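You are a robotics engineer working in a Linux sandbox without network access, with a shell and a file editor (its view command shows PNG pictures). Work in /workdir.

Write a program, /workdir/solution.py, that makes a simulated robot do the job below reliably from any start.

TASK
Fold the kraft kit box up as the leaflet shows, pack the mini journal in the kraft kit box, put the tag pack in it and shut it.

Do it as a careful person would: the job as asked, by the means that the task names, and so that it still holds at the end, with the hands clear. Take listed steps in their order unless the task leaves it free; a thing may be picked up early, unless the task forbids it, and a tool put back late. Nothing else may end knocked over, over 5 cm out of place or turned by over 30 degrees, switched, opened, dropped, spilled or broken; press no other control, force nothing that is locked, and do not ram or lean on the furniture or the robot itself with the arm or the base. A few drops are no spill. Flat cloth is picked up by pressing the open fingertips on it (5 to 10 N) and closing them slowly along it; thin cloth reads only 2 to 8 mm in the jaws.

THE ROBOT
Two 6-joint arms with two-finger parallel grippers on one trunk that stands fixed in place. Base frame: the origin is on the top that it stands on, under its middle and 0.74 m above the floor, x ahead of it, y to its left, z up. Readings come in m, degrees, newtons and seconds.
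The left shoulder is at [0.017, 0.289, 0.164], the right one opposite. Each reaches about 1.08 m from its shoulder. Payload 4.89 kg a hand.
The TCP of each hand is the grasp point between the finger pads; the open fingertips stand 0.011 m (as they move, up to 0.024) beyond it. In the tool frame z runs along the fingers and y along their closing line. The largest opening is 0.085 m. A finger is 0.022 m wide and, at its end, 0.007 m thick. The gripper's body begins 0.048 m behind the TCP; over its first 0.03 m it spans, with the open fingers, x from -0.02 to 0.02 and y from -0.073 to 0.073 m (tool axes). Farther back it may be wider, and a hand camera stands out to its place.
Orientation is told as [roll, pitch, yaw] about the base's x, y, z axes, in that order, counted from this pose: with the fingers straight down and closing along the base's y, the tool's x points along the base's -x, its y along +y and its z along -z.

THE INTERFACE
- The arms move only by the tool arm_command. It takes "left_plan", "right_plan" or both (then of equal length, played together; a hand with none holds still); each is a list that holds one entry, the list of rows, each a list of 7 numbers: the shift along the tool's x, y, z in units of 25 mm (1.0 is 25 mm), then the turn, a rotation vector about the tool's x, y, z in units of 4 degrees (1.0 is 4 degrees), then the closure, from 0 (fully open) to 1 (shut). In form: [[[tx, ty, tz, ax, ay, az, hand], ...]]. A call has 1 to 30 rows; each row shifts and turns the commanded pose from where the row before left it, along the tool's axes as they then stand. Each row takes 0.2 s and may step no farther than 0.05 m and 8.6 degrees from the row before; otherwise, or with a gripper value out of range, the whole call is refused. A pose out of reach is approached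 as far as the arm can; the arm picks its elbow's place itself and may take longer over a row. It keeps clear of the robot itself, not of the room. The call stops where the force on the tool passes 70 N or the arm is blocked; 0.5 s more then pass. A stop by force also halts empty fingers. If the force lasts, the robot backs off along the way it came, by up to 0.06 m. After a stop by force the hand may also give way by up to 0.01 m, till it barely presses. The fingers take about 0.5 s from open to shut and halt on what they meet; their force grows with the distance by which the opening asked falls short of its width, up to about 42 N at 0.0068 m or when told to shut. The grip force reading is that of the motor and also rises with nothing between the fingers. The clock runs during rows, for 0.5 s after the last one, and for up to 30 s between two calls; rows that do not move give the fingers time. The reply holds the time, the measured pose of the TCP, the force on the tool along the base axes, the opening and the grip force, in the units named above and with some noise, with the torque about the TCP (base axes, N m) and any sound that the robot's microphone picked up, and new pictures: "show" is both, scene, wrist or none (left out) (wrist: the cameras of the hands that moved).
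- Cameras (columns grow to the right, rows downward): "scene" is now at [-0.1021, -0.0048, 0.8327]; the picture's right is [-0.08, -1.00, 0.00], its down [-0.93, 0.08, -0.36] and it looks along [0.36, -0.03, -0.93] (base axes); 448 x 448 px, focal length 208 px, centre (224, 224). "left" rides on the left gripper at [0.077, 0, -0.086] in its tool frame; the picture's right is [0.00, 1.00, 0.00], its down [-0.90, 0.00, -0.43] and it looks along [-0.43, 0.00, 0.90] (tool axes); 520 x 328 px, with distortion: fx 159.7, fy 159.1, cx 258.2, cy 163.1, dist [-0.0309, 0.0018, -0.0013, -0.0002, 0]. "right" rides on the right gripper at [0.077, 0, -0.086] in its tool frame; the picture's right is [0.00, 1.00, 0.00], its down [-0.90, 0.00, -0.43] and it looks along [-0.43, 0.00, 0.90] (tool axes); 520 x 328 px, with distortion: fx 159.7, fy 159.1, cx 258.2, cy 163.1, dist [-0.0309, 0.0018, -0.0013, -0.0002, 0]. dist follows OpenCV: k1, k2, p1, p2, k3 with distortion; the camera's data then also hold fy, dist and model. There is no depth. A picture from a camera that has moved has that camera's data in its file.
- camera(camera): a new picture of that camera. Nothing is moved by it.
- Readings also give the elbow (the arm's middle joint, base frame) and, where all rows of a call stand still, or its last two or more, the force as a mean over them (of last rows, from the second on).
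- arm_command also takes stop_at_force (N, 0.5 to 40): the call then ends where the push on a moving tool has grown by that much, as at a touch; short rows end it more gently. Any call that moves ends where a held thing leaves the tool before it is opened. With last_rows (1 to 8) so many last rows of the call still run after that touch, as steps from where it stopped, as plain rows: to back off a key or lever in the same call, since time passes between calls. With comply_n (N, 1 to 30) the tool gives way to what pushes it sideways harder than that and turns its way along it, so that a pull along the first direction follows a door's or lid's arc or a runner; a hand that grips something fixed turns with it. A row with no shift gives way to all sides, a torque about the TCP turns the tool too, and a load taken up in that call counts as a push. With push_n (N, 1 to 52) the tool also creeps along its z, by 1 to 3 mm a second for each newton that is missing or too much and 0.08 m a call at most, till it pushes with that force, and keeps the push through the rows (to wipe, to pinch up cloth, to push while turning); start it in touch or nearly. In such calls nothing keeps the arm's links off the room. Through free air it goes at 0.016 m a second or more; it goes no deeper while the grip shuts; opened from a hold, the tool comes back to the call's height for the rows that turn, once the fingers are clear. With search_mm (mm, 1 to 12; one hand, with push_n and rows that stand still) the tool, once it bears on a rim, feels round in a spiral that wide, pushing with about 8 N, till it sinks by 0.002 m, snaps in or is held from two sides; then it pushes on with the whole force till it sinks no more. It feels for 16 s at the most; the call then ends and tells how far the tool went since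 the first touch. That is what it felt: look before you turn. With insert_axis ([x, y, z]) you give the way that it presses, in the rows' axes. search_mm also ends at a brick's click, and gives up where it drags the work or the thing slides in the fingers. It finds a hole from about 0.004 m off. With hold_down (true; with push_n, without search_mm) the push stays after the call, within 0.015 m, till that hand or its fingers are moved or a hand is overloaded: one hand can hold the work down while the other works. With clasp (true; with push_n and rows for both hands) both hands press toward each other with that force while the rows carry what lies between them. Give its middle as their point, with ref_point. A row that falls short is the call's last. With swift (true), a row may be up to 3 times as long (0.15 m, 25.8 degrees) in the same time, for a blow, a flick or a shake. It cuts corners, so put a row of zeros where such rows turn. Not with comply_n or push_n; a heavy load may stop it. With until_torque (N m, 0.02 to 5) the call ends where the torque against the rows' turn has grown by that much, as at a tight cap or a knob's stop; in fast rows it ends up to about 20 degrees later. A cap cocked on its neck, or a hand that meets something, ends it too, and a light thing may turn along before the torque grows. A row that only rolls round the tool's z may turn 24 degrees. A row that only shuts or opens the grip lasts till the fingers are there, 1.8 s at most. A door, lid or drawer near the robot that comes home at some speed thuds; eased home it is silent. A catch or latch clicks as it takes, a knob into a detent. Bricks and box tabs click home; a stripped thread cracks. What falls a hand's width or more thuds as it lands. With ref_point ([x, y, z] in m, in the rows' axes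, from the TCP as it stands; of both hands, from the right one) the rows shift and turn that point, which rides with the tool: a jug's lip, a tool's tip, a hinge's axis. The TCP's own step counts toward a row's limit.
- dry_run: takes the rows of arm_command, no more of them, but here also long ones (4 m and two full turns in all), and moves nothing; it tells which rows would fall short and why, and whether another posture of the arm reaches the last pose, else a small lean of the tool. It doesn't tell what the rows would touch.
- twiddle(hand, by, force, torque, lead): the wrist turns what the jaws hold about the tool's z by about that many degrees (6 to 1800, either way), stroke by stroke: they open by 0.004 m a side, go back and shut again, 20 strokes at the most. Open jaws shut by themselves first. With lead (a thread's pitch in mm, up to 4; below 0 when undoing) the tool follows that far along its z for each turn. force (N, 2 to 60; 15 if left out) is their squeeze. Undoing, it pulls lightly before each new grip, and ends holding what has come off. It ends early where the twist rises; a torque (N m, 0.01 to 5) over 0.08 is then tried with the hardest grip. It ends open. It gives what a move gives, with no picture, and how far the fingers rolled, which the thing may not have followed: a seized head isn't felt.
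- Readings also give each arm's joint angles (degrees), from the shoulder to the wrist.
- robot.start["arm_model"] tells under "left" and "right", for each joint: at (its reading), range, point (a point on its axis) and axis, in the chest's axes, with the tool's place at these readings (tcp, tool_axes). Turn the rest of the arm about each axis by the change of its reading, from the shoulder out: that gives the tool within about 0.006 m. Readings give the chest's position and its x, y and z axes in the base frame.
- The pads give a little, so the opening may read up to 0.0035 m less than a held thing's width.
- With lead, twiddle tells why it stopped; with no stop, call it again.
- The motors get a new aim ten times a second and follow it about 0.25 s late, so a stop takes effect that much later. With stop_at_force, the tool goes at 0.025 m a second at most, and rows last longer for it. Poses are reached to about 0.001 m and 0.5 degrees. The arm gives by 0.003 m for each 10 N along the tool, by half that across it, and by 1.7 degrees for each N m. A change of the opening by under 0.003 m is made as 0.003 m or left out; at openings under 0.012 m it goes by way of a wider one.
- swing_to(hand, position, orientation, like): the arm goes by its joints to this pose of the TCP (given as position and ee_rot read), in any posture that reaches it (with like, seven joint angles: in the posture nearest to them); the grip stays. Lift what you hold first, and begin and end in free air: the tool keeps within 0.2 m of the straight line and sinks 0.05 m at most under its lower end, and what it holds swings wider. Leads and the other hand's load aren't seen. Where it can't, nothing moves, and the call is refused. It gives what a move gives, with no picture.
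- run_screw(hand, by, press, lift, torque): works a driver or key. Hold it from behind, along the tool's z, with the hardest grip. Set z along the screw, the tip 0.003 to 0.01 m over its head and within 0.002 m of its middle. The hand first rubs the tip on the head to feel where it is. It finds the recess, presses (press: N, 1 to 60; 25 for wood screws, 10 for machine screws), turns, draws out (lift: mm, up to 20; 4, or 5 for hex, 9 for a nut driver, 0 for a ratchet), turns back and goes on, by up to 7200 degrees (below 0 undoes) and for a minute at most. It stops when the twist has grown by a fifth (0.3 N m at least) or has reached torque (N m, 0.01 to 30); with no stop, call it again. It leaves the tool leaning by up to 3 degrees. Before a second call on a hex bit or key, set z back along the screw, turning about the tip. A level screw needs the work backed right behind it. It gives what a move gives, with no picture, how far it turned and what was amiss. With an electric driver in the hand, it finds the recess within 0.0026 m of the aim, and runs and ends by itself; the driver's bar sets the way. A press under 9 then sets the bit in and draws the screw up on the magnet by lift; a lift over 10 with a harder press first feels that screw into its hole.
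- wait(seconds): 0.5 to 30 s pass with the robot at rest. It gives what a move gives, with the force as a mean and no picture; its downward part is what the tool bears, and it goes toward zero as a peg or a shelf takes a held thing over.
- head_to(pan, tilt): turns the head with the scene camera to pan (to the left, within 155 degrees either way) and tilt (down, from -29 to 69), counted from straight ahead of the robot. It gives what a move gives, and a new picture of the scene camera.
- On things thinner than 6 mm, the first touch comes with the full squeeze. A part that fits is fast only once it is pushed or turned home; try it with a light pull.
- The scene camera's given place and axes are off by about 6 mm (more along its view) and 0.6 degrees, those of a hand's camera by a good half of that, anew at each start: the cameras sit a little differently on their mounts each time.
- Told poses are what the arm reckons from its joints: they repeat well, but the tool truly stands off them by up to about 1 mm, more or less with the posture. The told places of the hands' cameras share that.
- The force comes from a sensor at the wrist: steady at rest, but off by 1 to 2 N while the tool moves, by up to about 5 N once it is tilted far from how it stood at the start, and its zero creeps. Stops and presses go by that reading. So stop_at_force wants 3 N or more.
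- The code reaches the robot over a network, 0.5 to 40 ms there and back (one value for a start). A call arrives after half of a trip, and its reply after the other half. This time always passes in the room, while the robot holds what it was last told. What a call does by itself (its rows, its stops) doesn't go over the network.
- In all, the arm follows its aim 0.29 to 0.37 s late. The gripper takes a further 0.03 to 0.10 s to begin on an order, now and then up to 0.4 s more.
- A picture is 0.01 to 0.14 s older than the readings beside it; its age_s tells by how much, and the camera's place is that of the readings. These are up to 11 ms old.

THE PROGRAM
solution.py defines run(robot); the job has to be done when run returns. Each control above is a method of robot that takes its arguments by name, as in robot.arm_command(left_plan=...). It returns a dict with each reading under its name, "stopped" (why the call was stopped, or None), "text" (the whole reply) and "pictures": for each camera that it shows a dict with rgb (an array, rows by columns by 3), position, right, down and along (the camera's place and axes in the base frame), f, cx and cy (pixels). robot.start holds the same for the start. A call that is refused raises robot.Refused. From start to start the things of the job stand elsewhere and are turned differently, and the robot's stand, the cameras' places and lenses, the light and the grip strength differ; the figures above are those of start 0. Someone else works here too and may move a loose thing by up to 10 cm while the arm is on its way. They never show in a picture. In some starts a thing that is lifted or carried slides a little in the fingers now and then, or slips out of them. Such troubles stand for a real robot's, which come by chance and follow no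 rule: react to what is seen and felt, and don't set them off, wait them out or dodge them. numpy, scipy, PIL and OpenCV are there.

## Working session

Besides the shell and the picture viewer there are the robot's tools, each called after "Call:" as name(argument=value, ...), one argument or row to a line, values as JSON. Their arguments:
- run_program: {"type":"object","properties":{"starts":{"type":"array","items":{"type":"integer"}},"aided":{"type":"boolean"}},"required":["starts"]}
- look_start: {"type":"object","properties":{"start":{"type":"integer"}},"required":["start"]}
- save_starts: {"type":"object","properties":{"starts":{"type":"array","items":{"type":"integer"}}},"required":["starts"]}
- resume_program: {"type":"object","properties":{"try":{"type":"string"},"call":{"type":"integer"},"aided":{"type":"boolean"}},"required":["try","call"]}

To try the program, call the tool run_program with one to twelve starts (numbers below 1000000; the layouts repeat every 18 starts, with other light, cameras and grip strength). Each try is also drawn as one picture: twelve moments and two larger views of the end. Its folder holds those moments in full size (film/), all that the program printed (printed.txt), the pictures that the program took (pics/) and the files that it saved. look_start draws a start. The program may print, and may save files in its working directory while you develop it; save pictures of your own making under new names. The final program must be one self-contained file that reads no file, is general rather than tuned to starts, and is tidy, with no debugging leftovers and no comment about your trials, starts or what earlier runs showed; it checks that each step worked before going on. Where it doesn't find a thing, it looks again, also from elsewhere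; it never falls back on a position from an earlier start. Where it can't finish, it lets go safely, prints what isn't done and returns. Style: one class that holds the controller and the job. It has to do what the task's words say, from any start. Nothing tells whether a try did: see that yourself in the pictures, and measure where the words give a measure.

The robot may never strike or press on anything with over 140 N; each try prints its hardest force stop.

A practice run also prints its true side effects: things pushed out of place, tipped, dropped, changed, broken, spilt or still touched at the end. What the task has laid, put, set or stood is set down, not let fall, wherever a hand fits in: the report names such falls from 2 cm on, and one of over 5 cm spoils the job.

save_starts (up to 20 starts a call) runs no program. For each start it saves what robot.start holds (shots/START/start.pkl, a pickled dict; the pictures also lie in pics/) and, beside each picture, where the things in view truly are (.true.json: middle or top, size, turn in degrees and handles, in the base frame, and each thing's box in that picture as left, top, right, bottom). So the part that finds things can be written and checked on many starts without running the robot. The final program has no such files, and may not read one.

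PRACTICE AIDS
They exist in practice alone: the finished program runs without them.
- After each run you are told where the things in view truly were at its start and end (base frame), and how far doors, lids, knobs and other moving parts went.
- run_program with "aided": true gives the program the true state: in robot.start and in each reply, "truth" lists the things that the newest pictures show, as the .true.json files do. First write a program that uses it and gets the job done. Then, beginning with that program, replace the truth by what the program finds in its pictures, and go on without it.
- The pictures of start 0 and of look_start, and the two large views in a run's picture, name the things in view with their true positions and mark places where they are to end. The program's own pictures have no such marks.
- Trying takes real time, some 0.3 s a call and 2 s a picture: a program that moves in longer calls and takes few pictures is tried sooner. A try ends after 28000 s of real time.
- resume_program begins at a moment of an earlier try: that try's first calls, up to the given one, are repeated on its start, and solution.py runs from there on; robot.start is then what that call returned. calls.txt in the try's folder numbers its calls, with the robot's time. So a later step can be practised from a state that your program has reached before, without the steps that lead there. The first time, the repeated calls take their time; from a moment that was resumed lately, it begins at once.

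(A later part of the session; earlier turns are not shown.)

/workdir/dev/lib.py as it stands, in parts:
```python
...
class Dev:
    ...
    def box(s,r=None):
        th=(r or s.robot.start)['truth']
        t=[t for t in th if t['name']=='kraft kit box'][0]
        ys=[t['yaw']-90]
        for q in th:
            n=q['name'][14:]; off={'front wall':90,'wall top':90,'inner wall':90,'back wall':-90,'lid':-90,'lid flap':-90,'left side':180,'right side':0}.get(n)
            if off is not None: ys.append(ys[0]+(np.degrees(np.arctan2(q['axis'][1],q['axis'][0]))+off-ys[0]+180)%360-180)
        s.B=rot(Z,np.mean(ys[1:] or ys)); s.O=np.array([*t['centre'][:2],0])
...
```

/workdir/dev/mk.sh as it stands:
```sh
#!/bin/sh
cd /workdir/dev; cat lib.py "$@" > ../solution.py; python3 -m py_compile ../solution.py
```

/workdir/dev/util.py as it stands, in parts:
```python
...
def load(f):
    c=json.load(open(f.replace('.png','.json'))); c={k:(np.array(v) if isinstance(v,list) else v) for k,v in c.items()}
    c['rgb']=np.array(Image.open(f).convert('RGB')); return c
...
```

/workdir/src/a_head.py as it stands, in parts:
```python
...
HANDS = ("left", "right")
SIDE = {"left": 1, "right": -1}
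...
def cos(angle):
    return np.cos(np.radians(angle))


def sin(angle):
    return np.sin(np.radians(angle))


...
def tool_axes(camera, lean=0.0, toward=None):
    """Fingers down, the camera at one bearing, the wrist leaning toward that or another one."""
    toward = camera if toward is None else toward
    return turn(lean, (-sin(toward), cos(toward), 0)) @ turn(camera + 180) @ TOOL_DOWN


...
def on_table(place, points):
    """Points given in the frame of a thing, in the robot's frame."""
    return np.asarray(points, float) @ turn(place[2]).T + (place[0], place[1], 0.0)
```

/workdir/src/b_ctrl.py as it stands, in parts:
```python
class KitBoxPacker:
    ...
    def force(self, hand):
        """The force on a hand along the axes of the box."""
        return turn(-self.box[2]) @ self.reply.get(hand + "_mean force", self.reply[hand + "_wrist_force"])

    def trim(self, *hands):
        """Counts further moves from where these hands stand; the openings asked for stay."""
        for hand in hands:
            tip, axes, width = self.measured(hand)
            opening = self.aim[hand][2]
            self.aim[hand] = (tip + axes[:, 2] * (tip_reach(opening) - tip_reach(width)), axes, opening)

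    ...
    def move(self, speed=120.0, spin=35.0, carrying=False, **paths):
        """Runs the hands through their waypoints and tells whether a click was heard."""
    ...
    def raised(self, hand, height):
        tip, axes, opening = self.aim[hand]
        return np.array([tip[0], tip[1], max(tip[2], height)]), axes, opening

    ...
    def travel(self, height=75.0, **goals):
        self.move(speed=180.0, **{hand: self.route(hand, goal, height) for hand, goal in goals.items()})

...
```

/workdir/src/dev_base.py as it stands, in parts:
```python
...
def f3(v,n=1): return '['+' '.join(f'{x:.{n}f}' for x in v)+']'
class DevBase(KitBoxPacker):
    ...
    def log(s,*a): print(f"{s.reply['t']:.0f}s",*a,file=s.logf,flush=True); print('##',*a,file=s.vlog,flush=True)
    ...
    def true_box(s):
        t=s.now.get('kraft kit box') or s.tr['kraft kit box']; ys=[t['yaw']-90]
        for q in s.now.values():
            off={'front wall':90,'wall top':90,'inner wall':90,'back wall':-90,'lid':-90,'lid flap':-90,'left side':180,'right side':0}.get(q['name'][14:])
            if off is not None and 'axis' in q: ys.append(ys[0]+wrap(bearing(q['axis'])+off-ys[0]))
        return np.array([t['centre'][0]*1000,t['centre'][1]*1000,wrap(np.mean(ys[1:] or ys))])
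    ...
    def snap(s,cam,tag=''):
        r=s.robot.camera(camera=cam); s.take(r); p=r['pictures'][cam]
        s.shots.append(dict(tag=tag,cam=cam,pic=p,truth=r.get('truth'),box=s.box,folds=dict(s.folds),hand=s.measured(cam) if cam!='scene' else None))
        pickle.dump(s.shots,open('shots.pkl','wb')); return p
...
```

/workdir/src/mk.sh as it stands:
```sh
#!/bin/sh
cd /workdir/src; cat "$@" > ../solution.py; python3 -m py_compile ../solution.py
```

Call:
run_program(
  starts=[1,4,11,13,14,15],
  aided=true,
)

```text
start 1: the program ran to its end; ended at 97 s after 54 calls; force stops 0; side effects: none; picture: runs/033_start1/film.png
truly, at the start (base frame, m): kraft kit box middle [0.205, -0.09, 0.002], turned 79.0 degrees; mini journal middle [0.207, -0.297, 0.009], turned 15.0 degrees; kraft kit box inside top [0.203, -0.089, 0.003], turned 79.0 degrees; tag pack middle [0.263, 0.183, 0.008], turned 38.0 degrees; kraft kit box right front ear middle [0.313, -0.002, 0.002], turned to 0.0 degrees (shut 90.0, open 0.0); kraft kit box inner wall middle [0.337, -0.115, 0.002], turned to 0.0 degrees (shut 90.0, open 0.0); kraft kit box wall top middle [0.315, -0.11, 0.002], turned to -0.0 degrees (shut 90.0, open 0.0)
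truly, at the end (base frame, m): kraft kit box middle [0.205, -0.022, 0.002], turned 82.0 degrees; mini journal middle [0.309, -0.314, 0.009], turned -2.0 degrees; kraft kit box inside top [0.204, -0.022, 0.003], turned 82.0 degrees; tag pack middle [0.31, 0.273, 0.008], turned 57.0 degrees; kraft kit box left front ear middle [0.28, -0.139, 0.002], turned to 0.0 degrees (shut 90.0, open 0.0); kraft kit box left side middle [0.191, -0.127, 0.002], turned to 0.3 degrees (shut 90.0, open 0.0); kraft kit box right front ear middle [0.309, 0.071, 0.002], turned to 0.2 degrees (shut 90.0, open 0.0); kraft kit box right side middle [0.22, 0.083, 0.002], turned to -0.0 degrees (shut 90.0, open 0.0); kraft kit box inner wall middle [0.338, -0.04, 0.002], turned to -0.0 degrees (shut 90.0, open 0.0); kraft kit box wall top middle [0.316, -0.037, 0.002], turned to -0.0 degrees (shut 90.0, open 0.0); kraft kit box front wall middle [0.293, -0.034, 0.002], turned to 0.1 degrees (shut 90.0, open 0.0); kraft kit box right back ear middle [0.132, 0.095, 0.002], turned to 0.5 degrees (shut 90.0, open 0.0); kraft kit box left back ear middle [0.104, -0.115, 0.002], turned to 0.3 degrees (shut 90.0, open 0.0); kraft kit box right lid wing middle [0.045, 0.097, 0.002], turned to 0.0 degrees (shut 90.0, open 0.0); kraft kit box back wall middle [0.117, -0.01, 0.002], turned to 0.0 degrees (shut 90.0, open 0.0); kraft kit box left lid wing middle [0.019, -0.094, 0.002], turned to 0.0 degrees (shut 90.0, open 0.0)
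truly, parts that move: kraft kit box right front ear turns from 90 (shut) to 0 (open) degrees: 0 at the start, 0 to 0.2 on the way, 0.2 at the end; kraft kit box inner wall turns from 90 (shut) to 0 (open) degrees: 0 at the start, 0 to 0 on the way, -0 at the end; kraft kit box wall top turns from 90 (shut) to 0 (open) degrees: -0 at the start, -0 to -0 on the way, -0 at the end; kraft kit box front wall turns from 90 (shut) to 0 (open) degrees: -0 at the start, -0 to 0.1 on the way, 0.1 at the end; kraft kit box left front ear turns from 90 (shut) to 0 (open) degrees: 0 at the start, 0 to 0 on the way, 0 at the end; kraft kit box left side turns from 90 (shut) to 0 (open) degrees: 0 at the start, 0 to 0.3 on the way, 0.3 at the end; kraft kit box right side turns from 90 (shut) to 0 (open) degrees: 0 at the start, 0 to 0 on the way, -0 at the end; kraft kit box left back ear turns from 90 (shut) to 0 (open) degrees: 0 at the start, 0 to 0.3 on the way, 0.3 at the end

start 4: the program ran to its end; ended at 125 s after 67 calls; force stops 0; side effects: none; picture: runs/033_start4/film.png
truly, at the start (base frame, m): kraft kit box middle [0.199, -0.034, 0.002], turned 126.0 degrees; mini journal middle [0.116, -0.285, 0.009], turned -95.0 degrees; kraft kit box inside top [0.198, -0.035, 0.003], turned 126.0 degrees; tag pack middle [0.19, 0.202, 0.008], turned 126.0 degrees; kraft kit box inner wall middle [0.307, 0.045, 0.002], turned to 0.0 degrees (shut 90.0, open 0.0); kraft kit box left front ear middle [0.334, -0.066, 0.002], turned to -0.0 degrees (shut 90.0, open 0.0)
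truly, at the end (base frame, m): kraft kit box middle [0.185, 0.007, 0.002], turned 122.0 degrees; mini journal middle [0.307, -0.275, 0.009], turned -129.0 degrees; kraft kit box inside top [0.184, 0.007, 0.003], turned 122.0 degrees; tag pack middle [0.31, 0.275, 0.008], turned 155.0 degrees; kraft kit box right front ear middle [0.206, 0.145, 0.002], turned to 0.1 degrees (shut 90.0, open 0.0); kraft kit box inner wall middle [0.299, 0.079, 0.002], turned to -0.0 degrees (shut 90.0, open 0.0); kraft kit box left side middle [0.242, -0.083, 0.002], turned to 0.2 degrees (shut 90.0, open 0.0); kraft kit box left back ear middle [0.167, -0.129, 0.002], turned to 0.4 degrees (shut 90.0, open 0.0); kraft kit box wall top middle [0.28, 0.067, 0.002], turned to 0.0 degrees (shut 90.0, open 0.0); kraft kit box front wall middle [0.261, 0.054, 0.002], turned to -0.0 degrees (shut 90.0, open 0.0); kraft kit box left front ear middle [0.318, -0.035, 0.002], turned to 0.0 degrees (shut 90.0, open 0.0); kraft kit box left lid wing middle [0.088, -0.167, 0.002], turned to 0.0 degrees (shut 90.0, open 0.0); kraft kit box right side middle [0.129, 0.097, 0.002], turned to 0.2 degrees (shut 90.0, open 0.0); kraft kit box back wall middle [0.11, -0.04, 0.002], turned to 0.0 degrees (shut 90.0, open 0.0); kraft kit box lid middle [0.039, -0.084, 0.002], turned to -0.0 degrees (shut 90.0, open 0.0); kraft kit box right back ear middle [0.055, 0.05, 0.002], turned to 0.3 degrees (shut 90.0, open 0.0)
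truly, parts that move: kraft kit box inner wall turns from 90 (shut) to 0 (open) degrees: 0 at the start, 0 to 0 on the way, -0 at the end; kraft kit box left front ear turns from 90 (shut) to 0 (open) degrees: -0 at the start, -0 to -0 on the way, 0 at the end; kraft kit box left side turns from 90 (shut) to 0 (open) degrees: 0 at the start, 0 to 0.2 on the way, 0.2 at the end; kraft kit box right front ear turns from 90 (shut) to 0 (open) degrees: 0 at the start, 0 to 0.1 on the way, 0.1 at the end; kraft kit box left back ear turns from 90 (shut) to 0 (open) degrees: 0 at the start, 0 to 0.4 on the way, 0.4 at the end; kraft kit box wall top turns from 90 (shut) to 0 (open) degrees: 0 at the start, 0 to 0 on the way, 0 at the end; kraft kit box back wall turns from 90 (shut) to 0 (open) degrees: -0 at the start, -0 to -0 on the way, 0 at the end; kraft kit box front wall turns from 90 (shut) to 0 (open) degrees: -0 at the start, -0 to -0 on the way, -0 at the end

start 11: the program ran to its end; ended at 105 s after 54 calls; force stops 0; side effects: none; picture: runs/033_start11/film.png
truly, at the start (base frame, m): kraft kit box middle [0.159, -0.093, 0.002], turned 89.0 degrees; mini journal middle [0.2, -0.277, 0.009], turned 4.0 degrees; kraft kit box inside top [0.157, -0.093, 0.003], turned 89.0 degrees; tag pack middle [0.154, 0.208, 0.008], turned 146.0 degrees; kraft kit box inner wall middle [0.293, -0.096, 0.002], turned to 0.0 degrees (shut 90.0, open 0.0); kraft kit box wall top middle [0.27, -0.095, 0.002], turned to -0.0 degrees (shut 90.0, open 0.0); kraft kit box right front ear middle [0.251, 0.011, 0.002], turned to 0.0 degrees (shut 90.0, open 0.0); kraft kit box front wall middle [0.248, -0.095, 0.002], turned to -0.0 degrees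 (shut 90.0, open 0.0); kraft kit box left front ear middle [0.246, -0.201, 0.002], turned to 0.0 degrees (shut 90.0, open 0.0)
truly, at the end (base frame, m): kraft kit box middle [0.196, -0.02, 0.002], turned 90.0 degrees; mini journal middle [0.307, -0.305, 0.009], turned -14.0 degrees; kraft kit box inside top [0.195, -0.02, 0.003], turned 90.0 degrees; tag pack middle [0.306, 0.27, 0.008], turned -179.0 degrees; kraft kit box left front ear middle [0.286, -0.126, 0.002], turned to 0.0 degrees (shut 90.0, open 0.0); kraft kit box left side middle [0.196, -0.127, 0.002], turned to 0.2 degrees (shut 90.0, open 0.0); kraft kit box right front ear middle [0.286, 0.085, 0.002], turned to 0.3 degrees (shut 90.0, open 0.0); kraft kit box right side middle [0.196, 0.086, 0.002], turned to -0.0 degrees (shut 90.0, open 0.0); kraft kit box wall top middle [0.308, -0.02, 0.002], turned to -0.0 degrees (shut 90.0, open 0.0); kraft kit box left back ear middle [0.108, -0.126, 0.002], turned to 0.3 degrees (shut 90.0, open 0.0); kraft kit box inner wall middle [0.331, -0.02, 0.002], turned to -0.0 degrees (shut 90.0, open 0.0); kraft kit box front wall middle [0.285, -0.02, 0.002], turned to 0.1 degrees (shut 90.0, open 0.0); kraft kit box right back ear middle [0.108, 0.085, 0.002], turned to 1.4 degrees (shut 90.0, open 0.0); kraft kit box back wall middle [0.108, -0.02, 0.002], turned to 0.0 degrees (shut 90.0, open 0.0); kraft kit box left lid wing middle [0.022, -0.117, 0.002], turned to 0.0 degrees (shut 90.0, open 0.0); kraft kit box right lid wing middle [0.022, 0.076, 0.002], turned to 0.0 degrees (shut 90.0, open 0.0)
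truly, parts that move: kraft kit box inner wall turns from 90 (shut) to 0 (open) degrees: 0 at the start, 0 to 0 on the way, -0 at the end; kraft kit box wall top turns from 90 (shut) to 0 (open) degrees: -0 at the start, -0 to -0 on the way, -0 at the end; kraft kit box right front ear turns from 90 (shut) to 0 (open) degrees: 0 at the start, 0 to 0.3 on the way, 0.3 at the end; kraft kit box front wall turns from 90 (shut) to 0 (open) degrees: -0 at the start, -0 to 0.1 on the way, 0.1 at the end; kraft kit box left front ear turns from 90 (shut) to 0 (open) degrees: 0 at the start, 0 to 0 on the way, 0 at the end; kraft kit box left side turns from 90 (shut) to 0 (open) degrees: 0 at the start, 0 to 0.2 on the way, 0.2 at the end; kraft kit box right side turns from 90 (shut) to 0 (open) degrees: 0 at the start, -0.1 to 0 on the way, -0 at the end; kraft kit box left back ear turns from 90 (shut) to 0 (open) degrees: 0 at the start, 0 to 0.3 on the way, 0.3 at the end

start 13: the program ran to its end; ended at 139 s after 71 calls; force stops 0; side effects: none; picture: runs/033_start13/film.png
truly, at the start (base frame, m): kraft kit box middle [0.16, -0.04, 0.002], turned -103.0 degrees; mini journal middle [0.092, 0.245, 0.009], turned -176.0 degrees; kraft kit box inside top [0.162, -0.04, 0.003], turned -103.0 degrees; tag pack middle [0.095, -0.228, 0.008], turned -135.0 degrees; kit box leaflet middle [0.511, 0.061, 0.133], turned -78.0 degrees; kraft kit box left lid wing middle [0.352, 0.013, 0.002], turned to 0.0 degrees (shut 90.0, open 0.0); kraft kit box left back ear middle [0.27, 0.042, 0.002], turned to 0.0 degrees (shut 90.0, open 0.0); kraft kit box lid flap middle [0.404, -0.099, 0.002], turned to 0.0 degrees (shut 90.0, open 0.0)
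truly, at the end (base frame, m): kraft kit box middle [0.164, -0.007, 0.002], turned -96.0 degrees; mini journal middle [0.293, 0.266, 0.009], turned -131.0 degrees; kraft kit box inside top [0.166, -0.007, 0.003], turned -96.0 degrees; tag pack middle [0.304, -0.271, 0.008], turned -179.0 degrees; kraft kit box right lid wing middle [0.328, -0.121, 0.002], turned to 0.0 degrees (shut 90.0, open 0.0); kraft kit box right back ear middle [0.241, -0.122, 0.002], turned to 0.3 degrees (shut 90.0, open 0.0); kraft kit box left back ear middle [0.263, 0.089, 0.002], turned to 0.4 degrees (shut 90.0, open 0.0); kraft kit box left lid wing middle [0.348, 0.071, 0.002], turned to 0.0 degrees (shut 90.0, open 0.0); kraft kit box left side middle [0.175, 0.098, 0.002], turned to -0.0 degrees (shut 90.0, open 0.0); kraft kit box right side middle [0.153, -0.113, 0.002], turned to 0.2 degrees (shut 90.0, open 0.0); kraft kit box lid middle [0.336, -0.025, 0.002], turned to 0.0 degrees (shut 90.0, open 0.0); kit box leaflet middle [0.525, 0.065, 0.133], turned -78.0 degrees; kraft kit box lid flap middle [0.414, -0.033, 0.002], turned to -0.0 degrees (shut 90.0, open 0.0); kraft kit box back wall middle [0.253, -0.016, 0.002], turned to 0.0 degrees (shut 90.0, open 0.0); kraft kit box left front ear middle [0.086, 0.108, 0.002], turned to 0.2 degrees (shut 90.0, open 0.0); kraft kit box right front ear middle [0.064, -0.103, 0.002], turned to 0.0 degrees (shut 90.0, open 0.0)
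truly, parts that move: kraft kit box left lid wing turns from 90 (shut) to 0 (open) degrees: 0 at the start, 0 to 0 on the way, 0 at the end; kraft kit box left back ear turns from 90 (shut) to 0 (open) degrees: 0 at the start, 0 to 0.4 on the way, 0.4 at the end; kraft kit box lid flap turns from 90 (shut) to 0 (open) degrees: 0 at the start, 0 to 0 on the way, -0 at the end; kraft kit box right back ear turns from 90 (shut) to 0 (open) degrees: 0 at the start, 0 to 0.3 on the way, 0.3 at the end; kraft kit box right lid wing turns from 90 (shut) to 0 (open) degrees: 0 at the start, 0 to 0 on the way, 0 at the end; kraft kit box back wall turns from 90 (shut) to 0 (open) degrees: -0 at the start, -0 to 0.1 on the way, 0 at the end; kraft kit box left side turns from 90 (shut) to 0 (open) degrees: 0 at the start, 0 to 0.1 on the way, -0 at the end; kraft kit box right side turns from 90 (shut) to 0 (open) degrees: 0 at the start, 0 to 0.2 on the way, 0.2 at the end

start 14: the program ran to its end; ended at 105 s after 55 calls; force stops 0; side effects: none; picture: runs/033_start14/film.png
truly, at the start (base frame, m): kraft kit box middle [0.177, 0.122, 0.002], turned 69.0 degrees; mini journal middle [0.155, -0.162, 0.009], turned -60.0 degrees; kraft kit box inside top [0.175, 0.122, 0.003], turned 69.0 degrees; tag pack middle [0.179, 0.311, 0.008], turned -112.0 degrees; pink t-shirt middle [0.162, 0.775, 0.023], its own corners (two of the hem, then the upper outer ends) [[0.107, 0.823, 0.035], [0.258, 0.825, 0.002], [0.176, 0.679, 0.001], [0.088, 0.806, 0.027]], the middle of its top edge [0.096, 0.82, 0.002], 25% lying open; kraft kit box inner wall middle [0.302, 0.074, 0.002], turned to 0.0 degrees (shut 90.0, open 0.0); kraft kit box wall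 top middle [0.281, 0.082, 0.002], turned to -0.0 degrees (shut 90.0, open 0.0); kraft kit box front wall middle [0.26, 0.09, 0.002], turned to -0.0 degrees (shut 90.0, open 0.0); kraft kit box right front ear middle [0.298, 0.189, 0.002], turned to 0.0 degrees (shut 90.0, open 0.0); kraft kit box left front ear middle [0.223, -0.009, 0.002], turned to 0.0 degrees (shut 90.0, open 0.0); kraft kit box right side middle [0.215, 0.221, 0.002], turned to 0.0 degrees (shut 90.0, open 0.0); kraft kit box left side middle [0.139, 0.022, 0.002], turned to 0.0 degrees (shut 90.0, open 0.0); kraft kit box back wall middle [0.094, 0.153, 0.002], turned to -0.0 degrees (shut 90.0, open 0.0)
truly, at the end (base frame, m): kraft kit box middle [0.202, 0.058, 0.002], turned 63.0 degrees; mini journal middle [0.309, -0.275, 0.009], turned -101.0 degrees; kraft kit box inside top [0.2, 0.058, 0.003], turned 63.0 degrees; tag pack middle [0.309, 0.275, 0.008], turned -100.0 degrees; kraft kit box right side middle [0.249, 0.153, 0.002], turned to 0.2 degrees (shut 90.0, open 0.0); kraft kit box right front ear middle [0.33, 0.112, 0.002], turned to 0.0 degrees (shut 90.0, open 0.0); kraft kit box right back ear middle [0.17, 0.192, 0.002], turned to 0.2 degrees (shut 90.0, open 0.0); kraft kit box left front ear middle [0.235, -0.077, 0.002], turned to 0.1 degrees (shut 90.0, open 0.0); kraft kit box right lid wing middle [0.089, 0.222, 0.002], turned to 0.0 degrees (shut 90.0, open 0.0); kraft kit box front wall middle [0.281, 0.018, 0.002], turned to 0.1 degrees (shut 90.0, open 0.0); kraft kit box back wall middle [0.122, 0.097, 0.002], turned to -0.0 degrees (shut 90.0, open 0.0); kraft kit box wall top middle [0.302, 0.008, 0.002], turned to -0.0 degrees (shut 90.0, open 0.0); kraft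 kit box inner wall middle [0.322, -0.002, 0.002], turned to -0.0 degrees (shut 90.0, open 0.0); kraft kit box left side middle [0.154, -0.037, 0.002], turned to -0.0 degrees (shut 90.0, open 0.0); kraft kit box lid middle [0.048, 0.135, 0.002], turned to 0.0 degrees (shut 90.0, open 0.0); kraft kit box lid flap middle [-0.023, 0.17, 0.002], turned to 0.0 degrees (shut 90.0, open 0.0)
truly, parts that move: kraft kit box inner wall turns from 90 (shut) to 0 (open) degrees: 0 at the start, 0 to 0 on the way, -0 at the end; kraft kit box wall top turns from 90 (shut) to 0 (open) degrees: -0 at the start, -0 to -0 on the way, -0 at the end; kraft kit box front wall turns from 90 (shut) to 0 (open) degrees: -0 at the start, -0 to 0.1 on the way, 0.1 at the end; kraft kit box right front ear turns from 90 (shut) to 0 (open) degrees: 0 at the start, 0 to 0 on the way, 0 at the end; kraft kit box left front ear turns from 90 (shut) to 0 (open) degrees: 0 at the start, 0 to 0.1 on the way, 0.1 at the end; kraft kit box right side turns from 90 (shut) to 0 (open) degrees: 0 at the start, 0 to 0.2 on the way, 0.2 at the end; kraft kit box left side turns from 90 (shut) to 0 (open) degrees: 0 at the start, 0 to 0 on the way, -0 at the end; kraft kit box back wall turns from 90 (shut) to 0 (open) degrees: -0 at the start, -0 to -0 on the way, -0 at the end

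start 15: the program ran to its end; ended at 101 s after 54 calls; force stops 0; side effects: none; picture: runs/033_start15/film.png
truly, at the start (base frame, m): kraft kit box middle [0.249, -0.017, 0.002], turned 74.0 degrees; mini journal middle [0.194, -0.2, 0.009], turned -32.0 degrees; kraft kit box inside top [0.247, -0.017, 0.003], turned 74.0 degrees; tag pack middle [0.166, 0.313, 0.008], turned -47.0 degrees; pink t-shirt middle [0.212, 0.725, 0.023], its own corners (two of the hem, then the upper outer ends) [[0.157, 0.773, 0.035], [0.308, 0.775, 0.002], [0.226, 0.629, 0.001], [0.138, 0.756, 0.027]], the middle of its top edge [0.146, 0.77, 0.002], 25% lying open; kraft kit box inner wall middle [0.378, -0.054, 0.002], turned to 0.0 degrees (shut 90.0, open 0.0); kraft kit box left front ear middle [0.307, -0.144, 0.002], turned to 0.0 degrees (shut 90.0, open 0.0); kraft kit box wall top middle [0.357, -0.048, 0.002], turned to -0.0 degrees (shut 90.0, open 0.0); kraft kit box front wall middle [0.335, -0.041, 0.002], turned to -0.0 degrees (shut 90.0, open 0.0)
truly, at the end (base frame, m): kraft kit box middle [0.219, 0.006, 0.002], turned 73.0 degrees; mini journal middle [0.309, -0.273, 0.009], turned -61.0 degrees; kraft kit box inside top [0.217, 0.007, 0.003], turned 73.0 degrees; tag pack middle [0.301, 0.276, 0.008], turned -32.0 degrees; kraft kit box left front ear middle [0.274, -0.121, 0.002], turned to 0.0 degrees (shut 90.0, open 0.0); kraft kit box right side middle [0.25, 0.108, 0.002], turned to 0.1 degrees (shut 90.0, open 0.0); kraft kit box right front ear middle [0.336, 0.081, 0.002], turned to 0.0 degrees (shut 90.0, open 0.0); kraft kit box right back ear middle [0.166, 0.133, 0.002], turned to 0.3 degrees (shut 90.0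, open 0.0); kraft kit box left side middle [0.188, -0.095, 0.002], turned to 0.1 degrees (shut 90.0, open 0.0); kraft kit box inner wall middle [0.347, -0.033, 0.002], turned to -0.0 degrees (shut 90.0, open 0.0); kraft kit box wall top middle [0.326, -0.026, 0.002], turned to -0.0 degrees (shut 90.0, open 0.0); kraft kit box front wall middle [0.304, -0.02, 0.002], turned to 0.0 degrees (shut 90.0, open 0.0); kraft kit box right lid wing middle [0.08, 0.15, 0.002], turned to 0.0 degrees (shut 90.0, open 0.0); kraft kit box left back ear middle [0.104, -0.069, 0.002], turned to 0.3 degrees (shut 90.0, open 0.0); kraft kit box back wall middle [0.134, 0.032, 0.002], turned to 0.0 degrees (shut 90.0, open 0.0); kraft kit box lid middle [0.054, 0.057, 0.002], turned to -0.0 degrees (shut 90.0, open 0.0)
truly, parts that move: kraft kit box inner wall turns from 90 (shut) to 0 (open) degrees: 0 at the start, 0 to 0 on the way, -0 at the end; kraft kit box left front ear turns from 90 (shut) to 0 (open) degrees: 0 at the start, 0 to 0 on the way, 0 at the end; kraft kit box wall top turns from 90 (shut) to 0 (open) degrees: -0 at the start, -0 to -0 on the way, -0 at the end; kraft kit box front wall turns from 90 (shut) to 0 (open) degrees: -0 at the start, -0 to -0 on the way, 0 at the end; kraft kit box left side turns from 90 (shut) to 0 (open) degrees: 0 at the start, 0 to 0.1 on the way, 0.1 at the end; kraft kit box right back ear turns from 90 (shut) to 0 (open) degrees: 0 at the start, 0 to 0.3 on the way, 0.3 at the end; kraft kit box right side turns from 90 (shut) to 0 (open) degrees: 0 at the start, 0 to 0.1 on the way, 0.1 at the end; kraft kit box left back ear turns from 90 (shut) to 0 (open) degrees: 0 at the start, 0 to 0.3 on the way, 0.3 at the end
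```

```bash
cd /workdir; cat runs/033_start1/moves.txt; grep -h drag_box -A0 runs/033_start1/log.txt; for k in 4 13 15; do echo == $k; cat runs/033_start$k/log.txt; done; grep -n slide runs/033_start15/moves.txt | tail -8
```

```text
survey.travel 6s |L [240.3 150.6 280.1] |R [239.7 -149.5 280.1]
## box [205.0 -90.0 -11.0]
job.travel 11s |L [38.0 379.8 160.1] |R [143.3 -160.0 159.8]
slide.travel 13s |R [36.9 -207.9 31.8]
slide 14s |R [36.9 -208.2 22.2] F[-1 -2 -1]
slide 16s |R [37.3 -207.6 18.6] e[0.1 0.3 1.2] F[-1 -3 3]
slide 20s |R [140.1 -203.7 17.4] e[-0.0 1.1 1.7] F[-3 -1 7]
slide 21s |R [140.0 -203.6 41.3] e[-0.1 1.2 -0.7]
find_item.travel 23s |R [143.1 -159.6 159.8] F[1 -1 -1]
## mini journal [309 -314 88] wanted [310 -315]
slide.travel 26s |L [-0.7 284.0 29.9]
slide 26s |L [-0.5 284.1 20.5]
slide 28s |L [-0.4 283.2 16.3] F[-1 -0 3]
slide 32s |L [27.4 379.6 16.3] e[0.4 -1.0 1.1] F[-1 -2 4]
slide 33s |L [27.1 379.8 41.4]
find_item.travel 35s |L [38.7 379.2 159.8]
## tag pack [310 273 147] wanted [310 275]
slide.travel 38s |L [-32.0 72.2 16.8] e[-0.7 -0.3 1.3] |R [25.5 -72.1 15.4]
slide 40s |L [-31.9 71.8 7.3] |R [25.8 -71.8 6.4]
slide 41s |L [-31.0 72.7 2.8] e[0.4 0.2 1.4] F[-1 -1 2] |R [25.7 -72.9 2.9] e[0.1 -0.1 1.5] F[-2 -2 6]
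slide 46s |L [-19.2 187.3 2.5] e[-0.2 0.8 1.1] F[-2 0 5] |R [-17.2 30.9 2.9] e[1.2 0.9 1.5] F[4 0 6]
slide 48s |L [-19.2 186.9 28.5] |R [-18.4 30.0 27.4]
job.travel 51s |L [-60.0 269.4 160.8] |R [254.8 -181.6 158.4] e[-0.4 -0.2 -1.6]
calib.travel 54s |L [-29.2 -45.0 200.1]
calib.travel 57s |L [61.0 -34.4 109.7]
calib.travel 62s |L [45.5 0.6 149.8]
calib.travel 69s |L [-29.9 -18.8 150.0]
calib.travel 73s |L [-60.3 269.6 160.4]
calib.travel 77s |R [-29.7 45.1 198.8] e[0.3 0.1 -1.2]
calib.travel 80s |R [60.4 34.9 108.5] e[0.4 -0.1 -1.5]
calib.travel 85s |R [45.0 0.2 149.2]
calib.travel 93s |R [-34.8 0.3 148.9]
calib.travel 97s |R [255.1 -181.7 158.5] e[-0.1 -0.3 -1.5]
## box [205.0 -22.0 -8.0] 
== 4
6s box [199.0 -34.0 36.1]
27s mini journal [132 -283 -8] wanted [310 -275]
41s mini journal [307 -275 -39] wanted [310 -275]
54s tag pack [310 275 -115] wanted [310 275]
125s box [185.0 7.0 31.9] 
== 13
6s box [160.0 -40.0 166.7]
28s mini journal [293 266 -41] wanted [310 275]
46s tag pack [304 -271 -89] wanted [310 -275]
139s box [164.0 -7.0 174.2] 
== 15
7s box [249.0 -17.0 -15.7]
25s mini journal [309 -273 29] wanted [310 -275]
39s tag pack [301 276 58] wanted [310 275]
101s box [219.0 6.0 -16.8] 
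13:slide 30s |L [-174.7 298.3 18.6] F[-2 1 2]
14:slide 36s |L [-27.3 299.3 16.8] e[-0.2 -0.1 1.6] F[-4 0 8]
15:slide 38s |L [-27.4 299.3 41.9]
18:slide.travel 42s |L [-35.1 70.9 15.7] |R [29.3 -71.7 15.5]
19:slide 43s |L [-35.2 70.6 6.5] |R [29.5 -71.6 6.8]
20:slide 45s |L [-35.3 70.5 3.1] e[0.2 0.2 1.7] F[-1 1 6] |R [29.0 -71.9 2.7] e[-0.0 -0.1 1.3] F[-0 -2 4]
21:slide 49s |L [-58.1 101.6 3.2] e[1.8 -0.3 1.8] F[3 1 6] |R [-40.1 -53.5 2.5] F[2 0 6]
22:slide 51s |L [-60.0 101.7 28.0] |R [-40.9 -54.1 27.5]
```

```bash
cd /workdir; sed -n 1,30p runs/033_start1/calls.txt | cut -c1-100; cat > src/t2.py <<'E'
def run(robot):
    s=DevBase(robot); s.snap('scene'); s.box=s.true_box()
    sg=1
    for name,lean,tw,w,push in (('vert',0,0,0,7),('cam10',10,0,0,7),('cam-10',-10,0,0,7),('cam25',25,0,0,7),('open',0,0,30,7),('side4',4,90,0,7),('vert',0,0,0,15),('cam10',10,0,0,3)):
        start=s.box.copy(); goal=np.array([220,10*sg,-15-12*sg]); sg=-sg
        def P(place,h,z):
            c=70*SIDE[h]; p=on_table(place,(0,72*SIDE[h],z+11*abs(sin(lean))*(tw==0)))
            return p,tool_axes(c,lean,c+tw),w
        try:
            s.travel(**{h:P(start,h,15) for h in HANDS}); s.move(speed=40,**{h:[P(start,h,6)] for h in HANDS}); s.trim(*HANDS)
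            z=3-.3*push
            s.move(speed=6,**{h:[P(start,h,z)] for h in HANDS})
            s.move(speed=35,**{h:[P(q,h,z) for q in np.linspace(start,goal,5)] for h in HANDS}); F=[f3(s.force(h),0) for h in HANDS]
            s.move(speed=60,**{h:[s.raised(h,60)] for h in HANDS})
        except RuntimeError as e: s.log(e); s.move(speed=60,**{h:[s.raised(h,60)] for h in HANDS})
        s.snap('left'); s.snap('right'); s.box=s.true_box(); s.log(name,push,'want',f3(goal-start,0),'got',f3(s.box-start,0),F)
E
cd src; sh mk.sh a_head.py b_ctrl.py d_prep.py dev_base.py t2.py
```

```text
1 5.6 s arm_command
2 6.6 s wait
3 6.7 s camera
4 6.7 s camera
5 6.7 s camera
6 10.9 s arm_command
7 11.0 s camera
8 11.0 s camera
9 13.4 s arm_command
10 14.4 s arm_command
11 15.8 s arm_command
12 19.6 s arm_command
13 20.8 s arm_command
14 22.6 s arm_command
15 22.6 s camera
16 25.5 s arm_command
17 26.5 s arm_command
18 28.1 s arm_command
19 31.9 s arm_command
20 33.1 s arm_command
21 34.9 s arm_command
22 34.9 s camera
23 38.5 s arm_command
24 39.5 s arm_command
25 41.2 s arm_command
26 46.4 s arm_command
27 47.6 s arm_command
28 50.6 s arm_command
29 54.0 s arm_command
30 55.0 s wait
```

Call:
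resume_program(
  try="033_start1",
  call=27,
  aided=true,
)

```text
start 1: the program ran to its end; ended at 110 s after 54 calls; force stops 0; side effects: none; picture: runs/034_start1/film.png
truly, at the start (base frame, m): kraft kit box middle [0.205, -0.09, 0.002], turned 79.0 degrees; mini journal middle [0.207, -0.297, 0.009], turned 15.0 degrees; kraft kit box inside top [0.203, -0.089, 0.003], turned 79.0 degrees; tag pack middle [0.263, 0.183, 0.008], turned 38.0 degrees; kraft kit box right front ear middle [0.313, -0.002, 0.002], turned to 0.0 degrees (shut 90.0, open 0.0); kraft kit box inner wall middle [0.337, -0.115, 0.002], turned to 0.0 degrees (shut 90.0, open 0.0); kraft kit box wall top middle [0.315, -0.11, 0.002], turned to -0.0 degrees (shut 90.0, open 0.0)
truly, at the end (base frame, m): kraft kit box middle [0.224, -0.003, 0.002], turned 78.0 degrees; kraft kit box inside top [0.223, -0.003, 0.003], turned 78.0 degrees; kraft kit box left side middle [0.202, -0.107, 0.002], turned to 0.0 degrees (shut 90.0, open 0.0); kraft kit box right side middle [0.247, 0.101, 0.002], turned to 0.1 degrees (shut 90.0, open 0.0); kraft kit box left front ear middle [0.289, -0.126, 0.002], turned to 0.0 degrees (shut 90.0, open 0.0); kraft kit box right back ear middle [0.161, 0.119, 0.002], turned to 0.5 degrees (shut 90.0, open 0.0); kraft kit box left back ear middle [0.116, -0.088, 0.002], turned to 0.3 degrees (shut 90.0, open 0.0); kraft kit box back wall middle [0.138, 0.016, 0.002], turned to 0.0 degrees (shut 90.0, open 0.0); kraft kit box right front ear middle [0.335, 0.081, 0.002], turned to 0.2 degrees (shut 90.0, open 0.0); kraft kit box front wall middle [0.311, -0.022, 0.002], turned to 0.1 degrees (shut 90.0, open 0.0); kraft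 kit box wall top middle [0.333, -0.027, 0.002], turned to -0.0 degrees (shut 90.0, open 0.0); kraft kit box inner wall middle [0.355, -0.032, 0.002], turned to -0.0 degrees (shut 90.0, open 0.0); kraft kit box right lid wing middle [0.074, 0.129, 0.002], turned to 0.0 degrees (shut 90.0, open 0.0); kraft kit box lid middle [0.056, 0.034, 0.002], turned to -0.0 degrees (shut 90.0, open 0.0); kraft kit box left lid wing middle [0.033, -0.06, 0.002], turned to 0.0 degrees (shut 90.0, open 0.0); kraft kit box lid flap middle [-0.021, 0.051, 0.002], turned to 0.0 degrees (shut 90.0, open 0.0)
truly, parts that move: kraft kit box right front ear turns from 90 (shut) to 0 (open) degrees: 0 at the start, 0 to 0.2 on the way, 0.2 at the end; kraft kit box inner wall turns from 90 (shut) to 0 (open) degrees: 0 at the start, 0 to 0 on the way, -0 at the end; kraft kit box wall top turns from 90 (shut) to 0 (open) degrees: -0 at the start, -0 to -0 on the way, -0 at the end; kraft kit box front wall turns from 90 (shut) to 0 (open) degrees: -0 at the start, -0 to 0.1 on the way, 0.1 at the end; kraft kit box left front ear turns from 90 (shut) to 0 (open) degrees: 0 at the start, 0 to 0 on the way, 0 at the end; kraft kit box left side turns from 90 (shut) to 0 (open) degrees: 0 at the start, 0 to 0.3 on the way, 0 at the end; kraft kit box right side turns from 90 (shut) to 0 (open) degrees: 0 at the start, 0 to 0.1 on the way, 0.1 at the end; kraft kit box left back ear turns from 90 (shut) to 0 (open) degrees: 0 at the start, 0 to 0.3 on the way, 0.3 at the end
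```

```bash
cd /workdir; cat runs/034*/log.txt
```

```text
57s vert 7 want [15 32 -19] got [1 22 -2] ['[-2 0 5]', '[2 -5 10]']
65s cam10 7 want [14 -10 7] got [8 -6 2] ['[-1 3 7]', '[-2 -0 7]']
67s !! run.travel 67s |L [0.2 71.2 75.1] |R [1.4 -71.5 75.3] left hand out of reach, approached as far as the arm can: row 5 (row 5: the arm would meet the other arm; short by 0.001 m and 4.0
67s a hand could not reach its place
68s cam-10 7 want [6 16 -19] got [0 0 0] ['[-1 3 7]', '[-2 -0 7]']
76s cam25 7 want [6 -4 5] got [2 -1 1] ['[0 3 7]', '[-2 1 7]']
85s open 7 want [4 17 -20] got [1 10 -3] ['[-3 -2 7]', '[3 -2 3]']
93s side4 7 want [3 -13 7] got [2 -8 2] ['[0 2 6]', '[-3 0 6]']
102s vert 15 want [1 15 -19] got [0 7 -5] ['[-6 -0 13]', '[5 -5 12]']
110s cam10 3 want [1 -12 10] got [5 -5 1] ['[0 0 0]', '[-0 1 4]']
```

```bash
cd /workdir; sed -n 3,17p runs/033_start4/moves.txt; cat > src/vt.py <<'E'
import pickle,numpy as np,cv2,sys,glob
from PIL import Image
sys.path[:0]=['/workdir','/workdir/src']
def shots(run): return pickle.load(open(glob.glob(f'/workdir/runs/{run}/shots.pkl')[0],'rb'))
def rz(a): a=np.radians(a); return np.array([[np.cos(a),-np.sin(a),0],[np.sin(a),np.cos(a),0],[0,0,1]])
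def proj(c,P):
    d=np.asarray(P)/1000-c['position']; z=d@c['along']; x=d@c['right']/z; y=d@c['down']/z
    if 'dist' in c:
        k1,k2,p1,p2,k3=c['dist']; r2=x*x+y*y; s=1+k1*r2+k2*r2*r2+k3*r2**3
        x,y=x*s+2*p1*x*y+p2*(r2+2*x*x),y*s+p1*(r2+2*y*y)+2*p2*x*y
    u=np.stack([c['cx']+c['f']*x,c['cy']+c.get('fy',c['f'])*y],-1); u[z<0.005]=-1e4
    return u
def rect(c,box,xr,yr,res,z=3):
    X,Y=np.meshgrid(np.arange(*xr,res),np.arange(yr[1],yr[0],-res))
    u=proj(c,np.stack([X,Y,0*X+z],-1)@rz(box[2]).T+(box[0],box[1],0)).astype(np.float32)
    return cv2.remap(c['rgb'],u[...,0],u[...,1],cv2.INTER_CUBIC)
def tbox(tr):
    now={t['name']:t for t in tr}; t=now['kraft kit box']; ys=[t['yaw']-90]
    for q in tr:
        off={'front wall':90,'wall top':90,'inner wall':90,'back wall':-90,'lid':-90,'lid flap':-90,'left side':180,'right side':0}.get(q['name'][14:])
        if off is not None and 'axis' in q: ys.append(ys[0]+(np.degrees(np.arctan2(q['axis'][1],q['axis'][0]))+off-ys[0]+180)%360-180)
    return np.array([t['centre'][0]*1000,t['centre'][1]*1000,np.mean(ys[1:] or ys)])
def grid(ims,n,name='/workdir/z.png'):
    ims=list(ims)+[ims[0]*0]*(-len(ims)%n); Image.fromarray(np.vstack([np.hstack(ims[i:i+n]) for i in range(0,len(ims),n)])).save(name)
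E
cd src; python3 - <<'E'
from vt import *
S=shots('033_start14'); print([(s['tag'],s['cam']) for s in S])
grid([s['pic']['rgb'] for s in S if s['cam']!='scene'][:15],3)
E
```

```text
job.travel 11s |L [275.8 181.1 159.3] |R [-47.7 -263.5 160.2]
slide.travel 14s |R [-220.0 -157.4 32.9]
slide 15s |R [-220.1 -157.4 23.6]
slide 16s |R [-219.8 -157.3 19.4]
slide 24s |R [-58.2 -259.2 15.7]
slide 25s |R [-58.5 -259.3 41.7]
find_item.travel 27s |R [-48.6 -263.0 159.9]
## mini journal [132 -283 -8] wanted [310 -275]
slide.travel 29s |R [-206.0 -164.9 32.0]
slide 30s |R [-206.4 -164.9 23.2]
slide 32s |R [-205.4 -164.1 19.1] e[0.9 0.5 0.7]
slide 38s |R [-59.2 -258.7 17.4] e[-0.1 0.7 1.7] F[-3 1 8]
slide 39s |R [-58.8 -259.1 41.9]
find_item.travel 41s |R [-48.0 -262.6 159.7]
## mini journal [307 -275 -39] wanted [310 -275]
[('start', 'scene'), ('survey', 'left'), ('survey', 'right'), ('survey', 'scene'), ('rest', 'left'), ('rest', 'right'), ('item', 'right'), ('item', 'left'), ('calib', 'left'), ('calib', 'left'), ('calib', 'left'), ('calib', 'left'), ('calib', 'right'), ('calib', 'right'), ('calib', 'right'), ('calib', 'right')]
```

View /workdir/z.png

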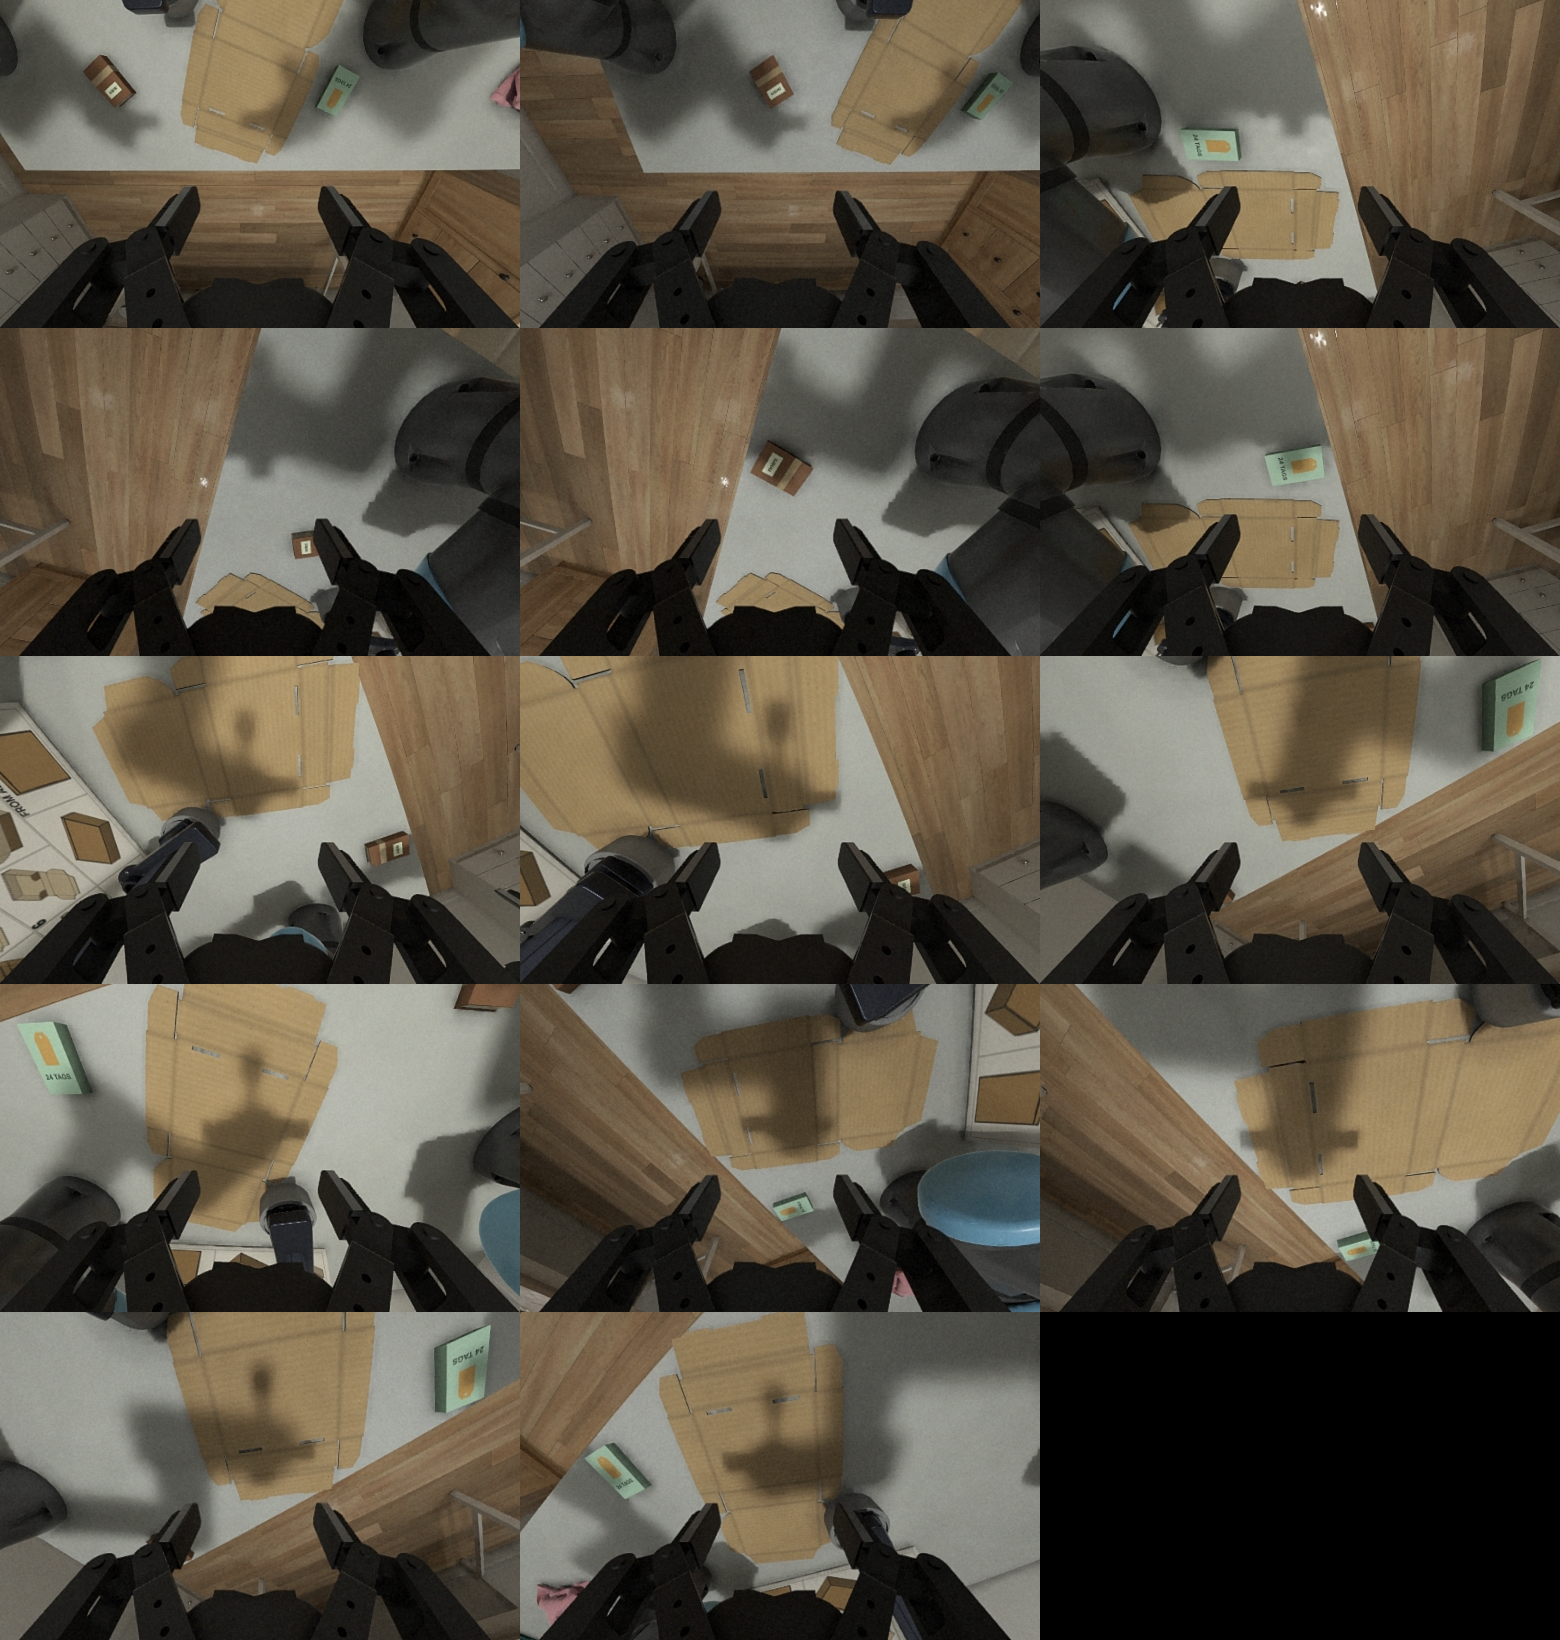

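```bash
cd /workdir/src; python3 - <<'E'
from vt import *
# align every calib view to the first by ECC on the chroma image, then take the median
ims=[]
for run in ('033_start14','033_start15','033_start1','033_start11','033_start4'):
    S=[s for s in shots(run) if s['tag']=='calib']; box=tbox(S[0]['truth'])
    for s in S:
        im=rect(s['pic'],box,(-285,175),(-140,140),.5).astype(np.float32); ims.append(im)
ch=lambda im:cv2.GaussianBlur(np.clip(np.log((im[...,0]+5)/(im[...,2]+5)),.1,.5),(0,0),2)
ref=np.median([ch(i) for i in ims],0).astype(np.float32)
for it in range(2):
    ref=(ref+ref[::-1])/2; out=[]
    for im in ims:
        m=(im.max(2)>45).astype(np.uint8); W=np.eye(3,dtype=np.float32)
        try: _,W=cv2.findTransformECC(ref,ch(im),W,cv2.MOTION_HOMOGRAPHY,(3,40,1e-4),cv2.erode(m,np.ones((15,15))),5)
        except Exception as e: continue
        w=cv2.warpPerspective(im,W,im.shape[1::-1],flags=cv2.WARP_INVERSE_MAP|cv2.INTER_LINEAR); w[w.max(2)<45]=np.nan; out+=[w,w[::-1]]
    med=np.nanmedian(out,0); med=np.nan_to_num(med); ref=ch(med).astype(np.float32)
im=cv2.resize(np.clip(med[:290]*1.3,0,255).astype(np.uint8),None,fx=2,fy=2,interpolation=cv2.INTER_CUBIC)
for x in range(-280,175,20): cv2.line(im,((x+285)*4,0),((x+285)*4,8),(255,0,0)); cv2.putText(im,str(x),((x+285)*4-12,20),0,.35,(0,0,255))
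for y in range(0,140,20):
    cv2.putText(im,str(y),(0,(140-y)*4+4),0,.35,(0,0,255))
    for x in range(-280,175,20): cv2.circle(im,((x+285)*4,(140-y)*4),1,(255,0,0),-1)
Image.fromarray(im).save('../z.png')
E
```

```text
<stdin>:17: RuntimeWarning: All-NaN slice encountered
```

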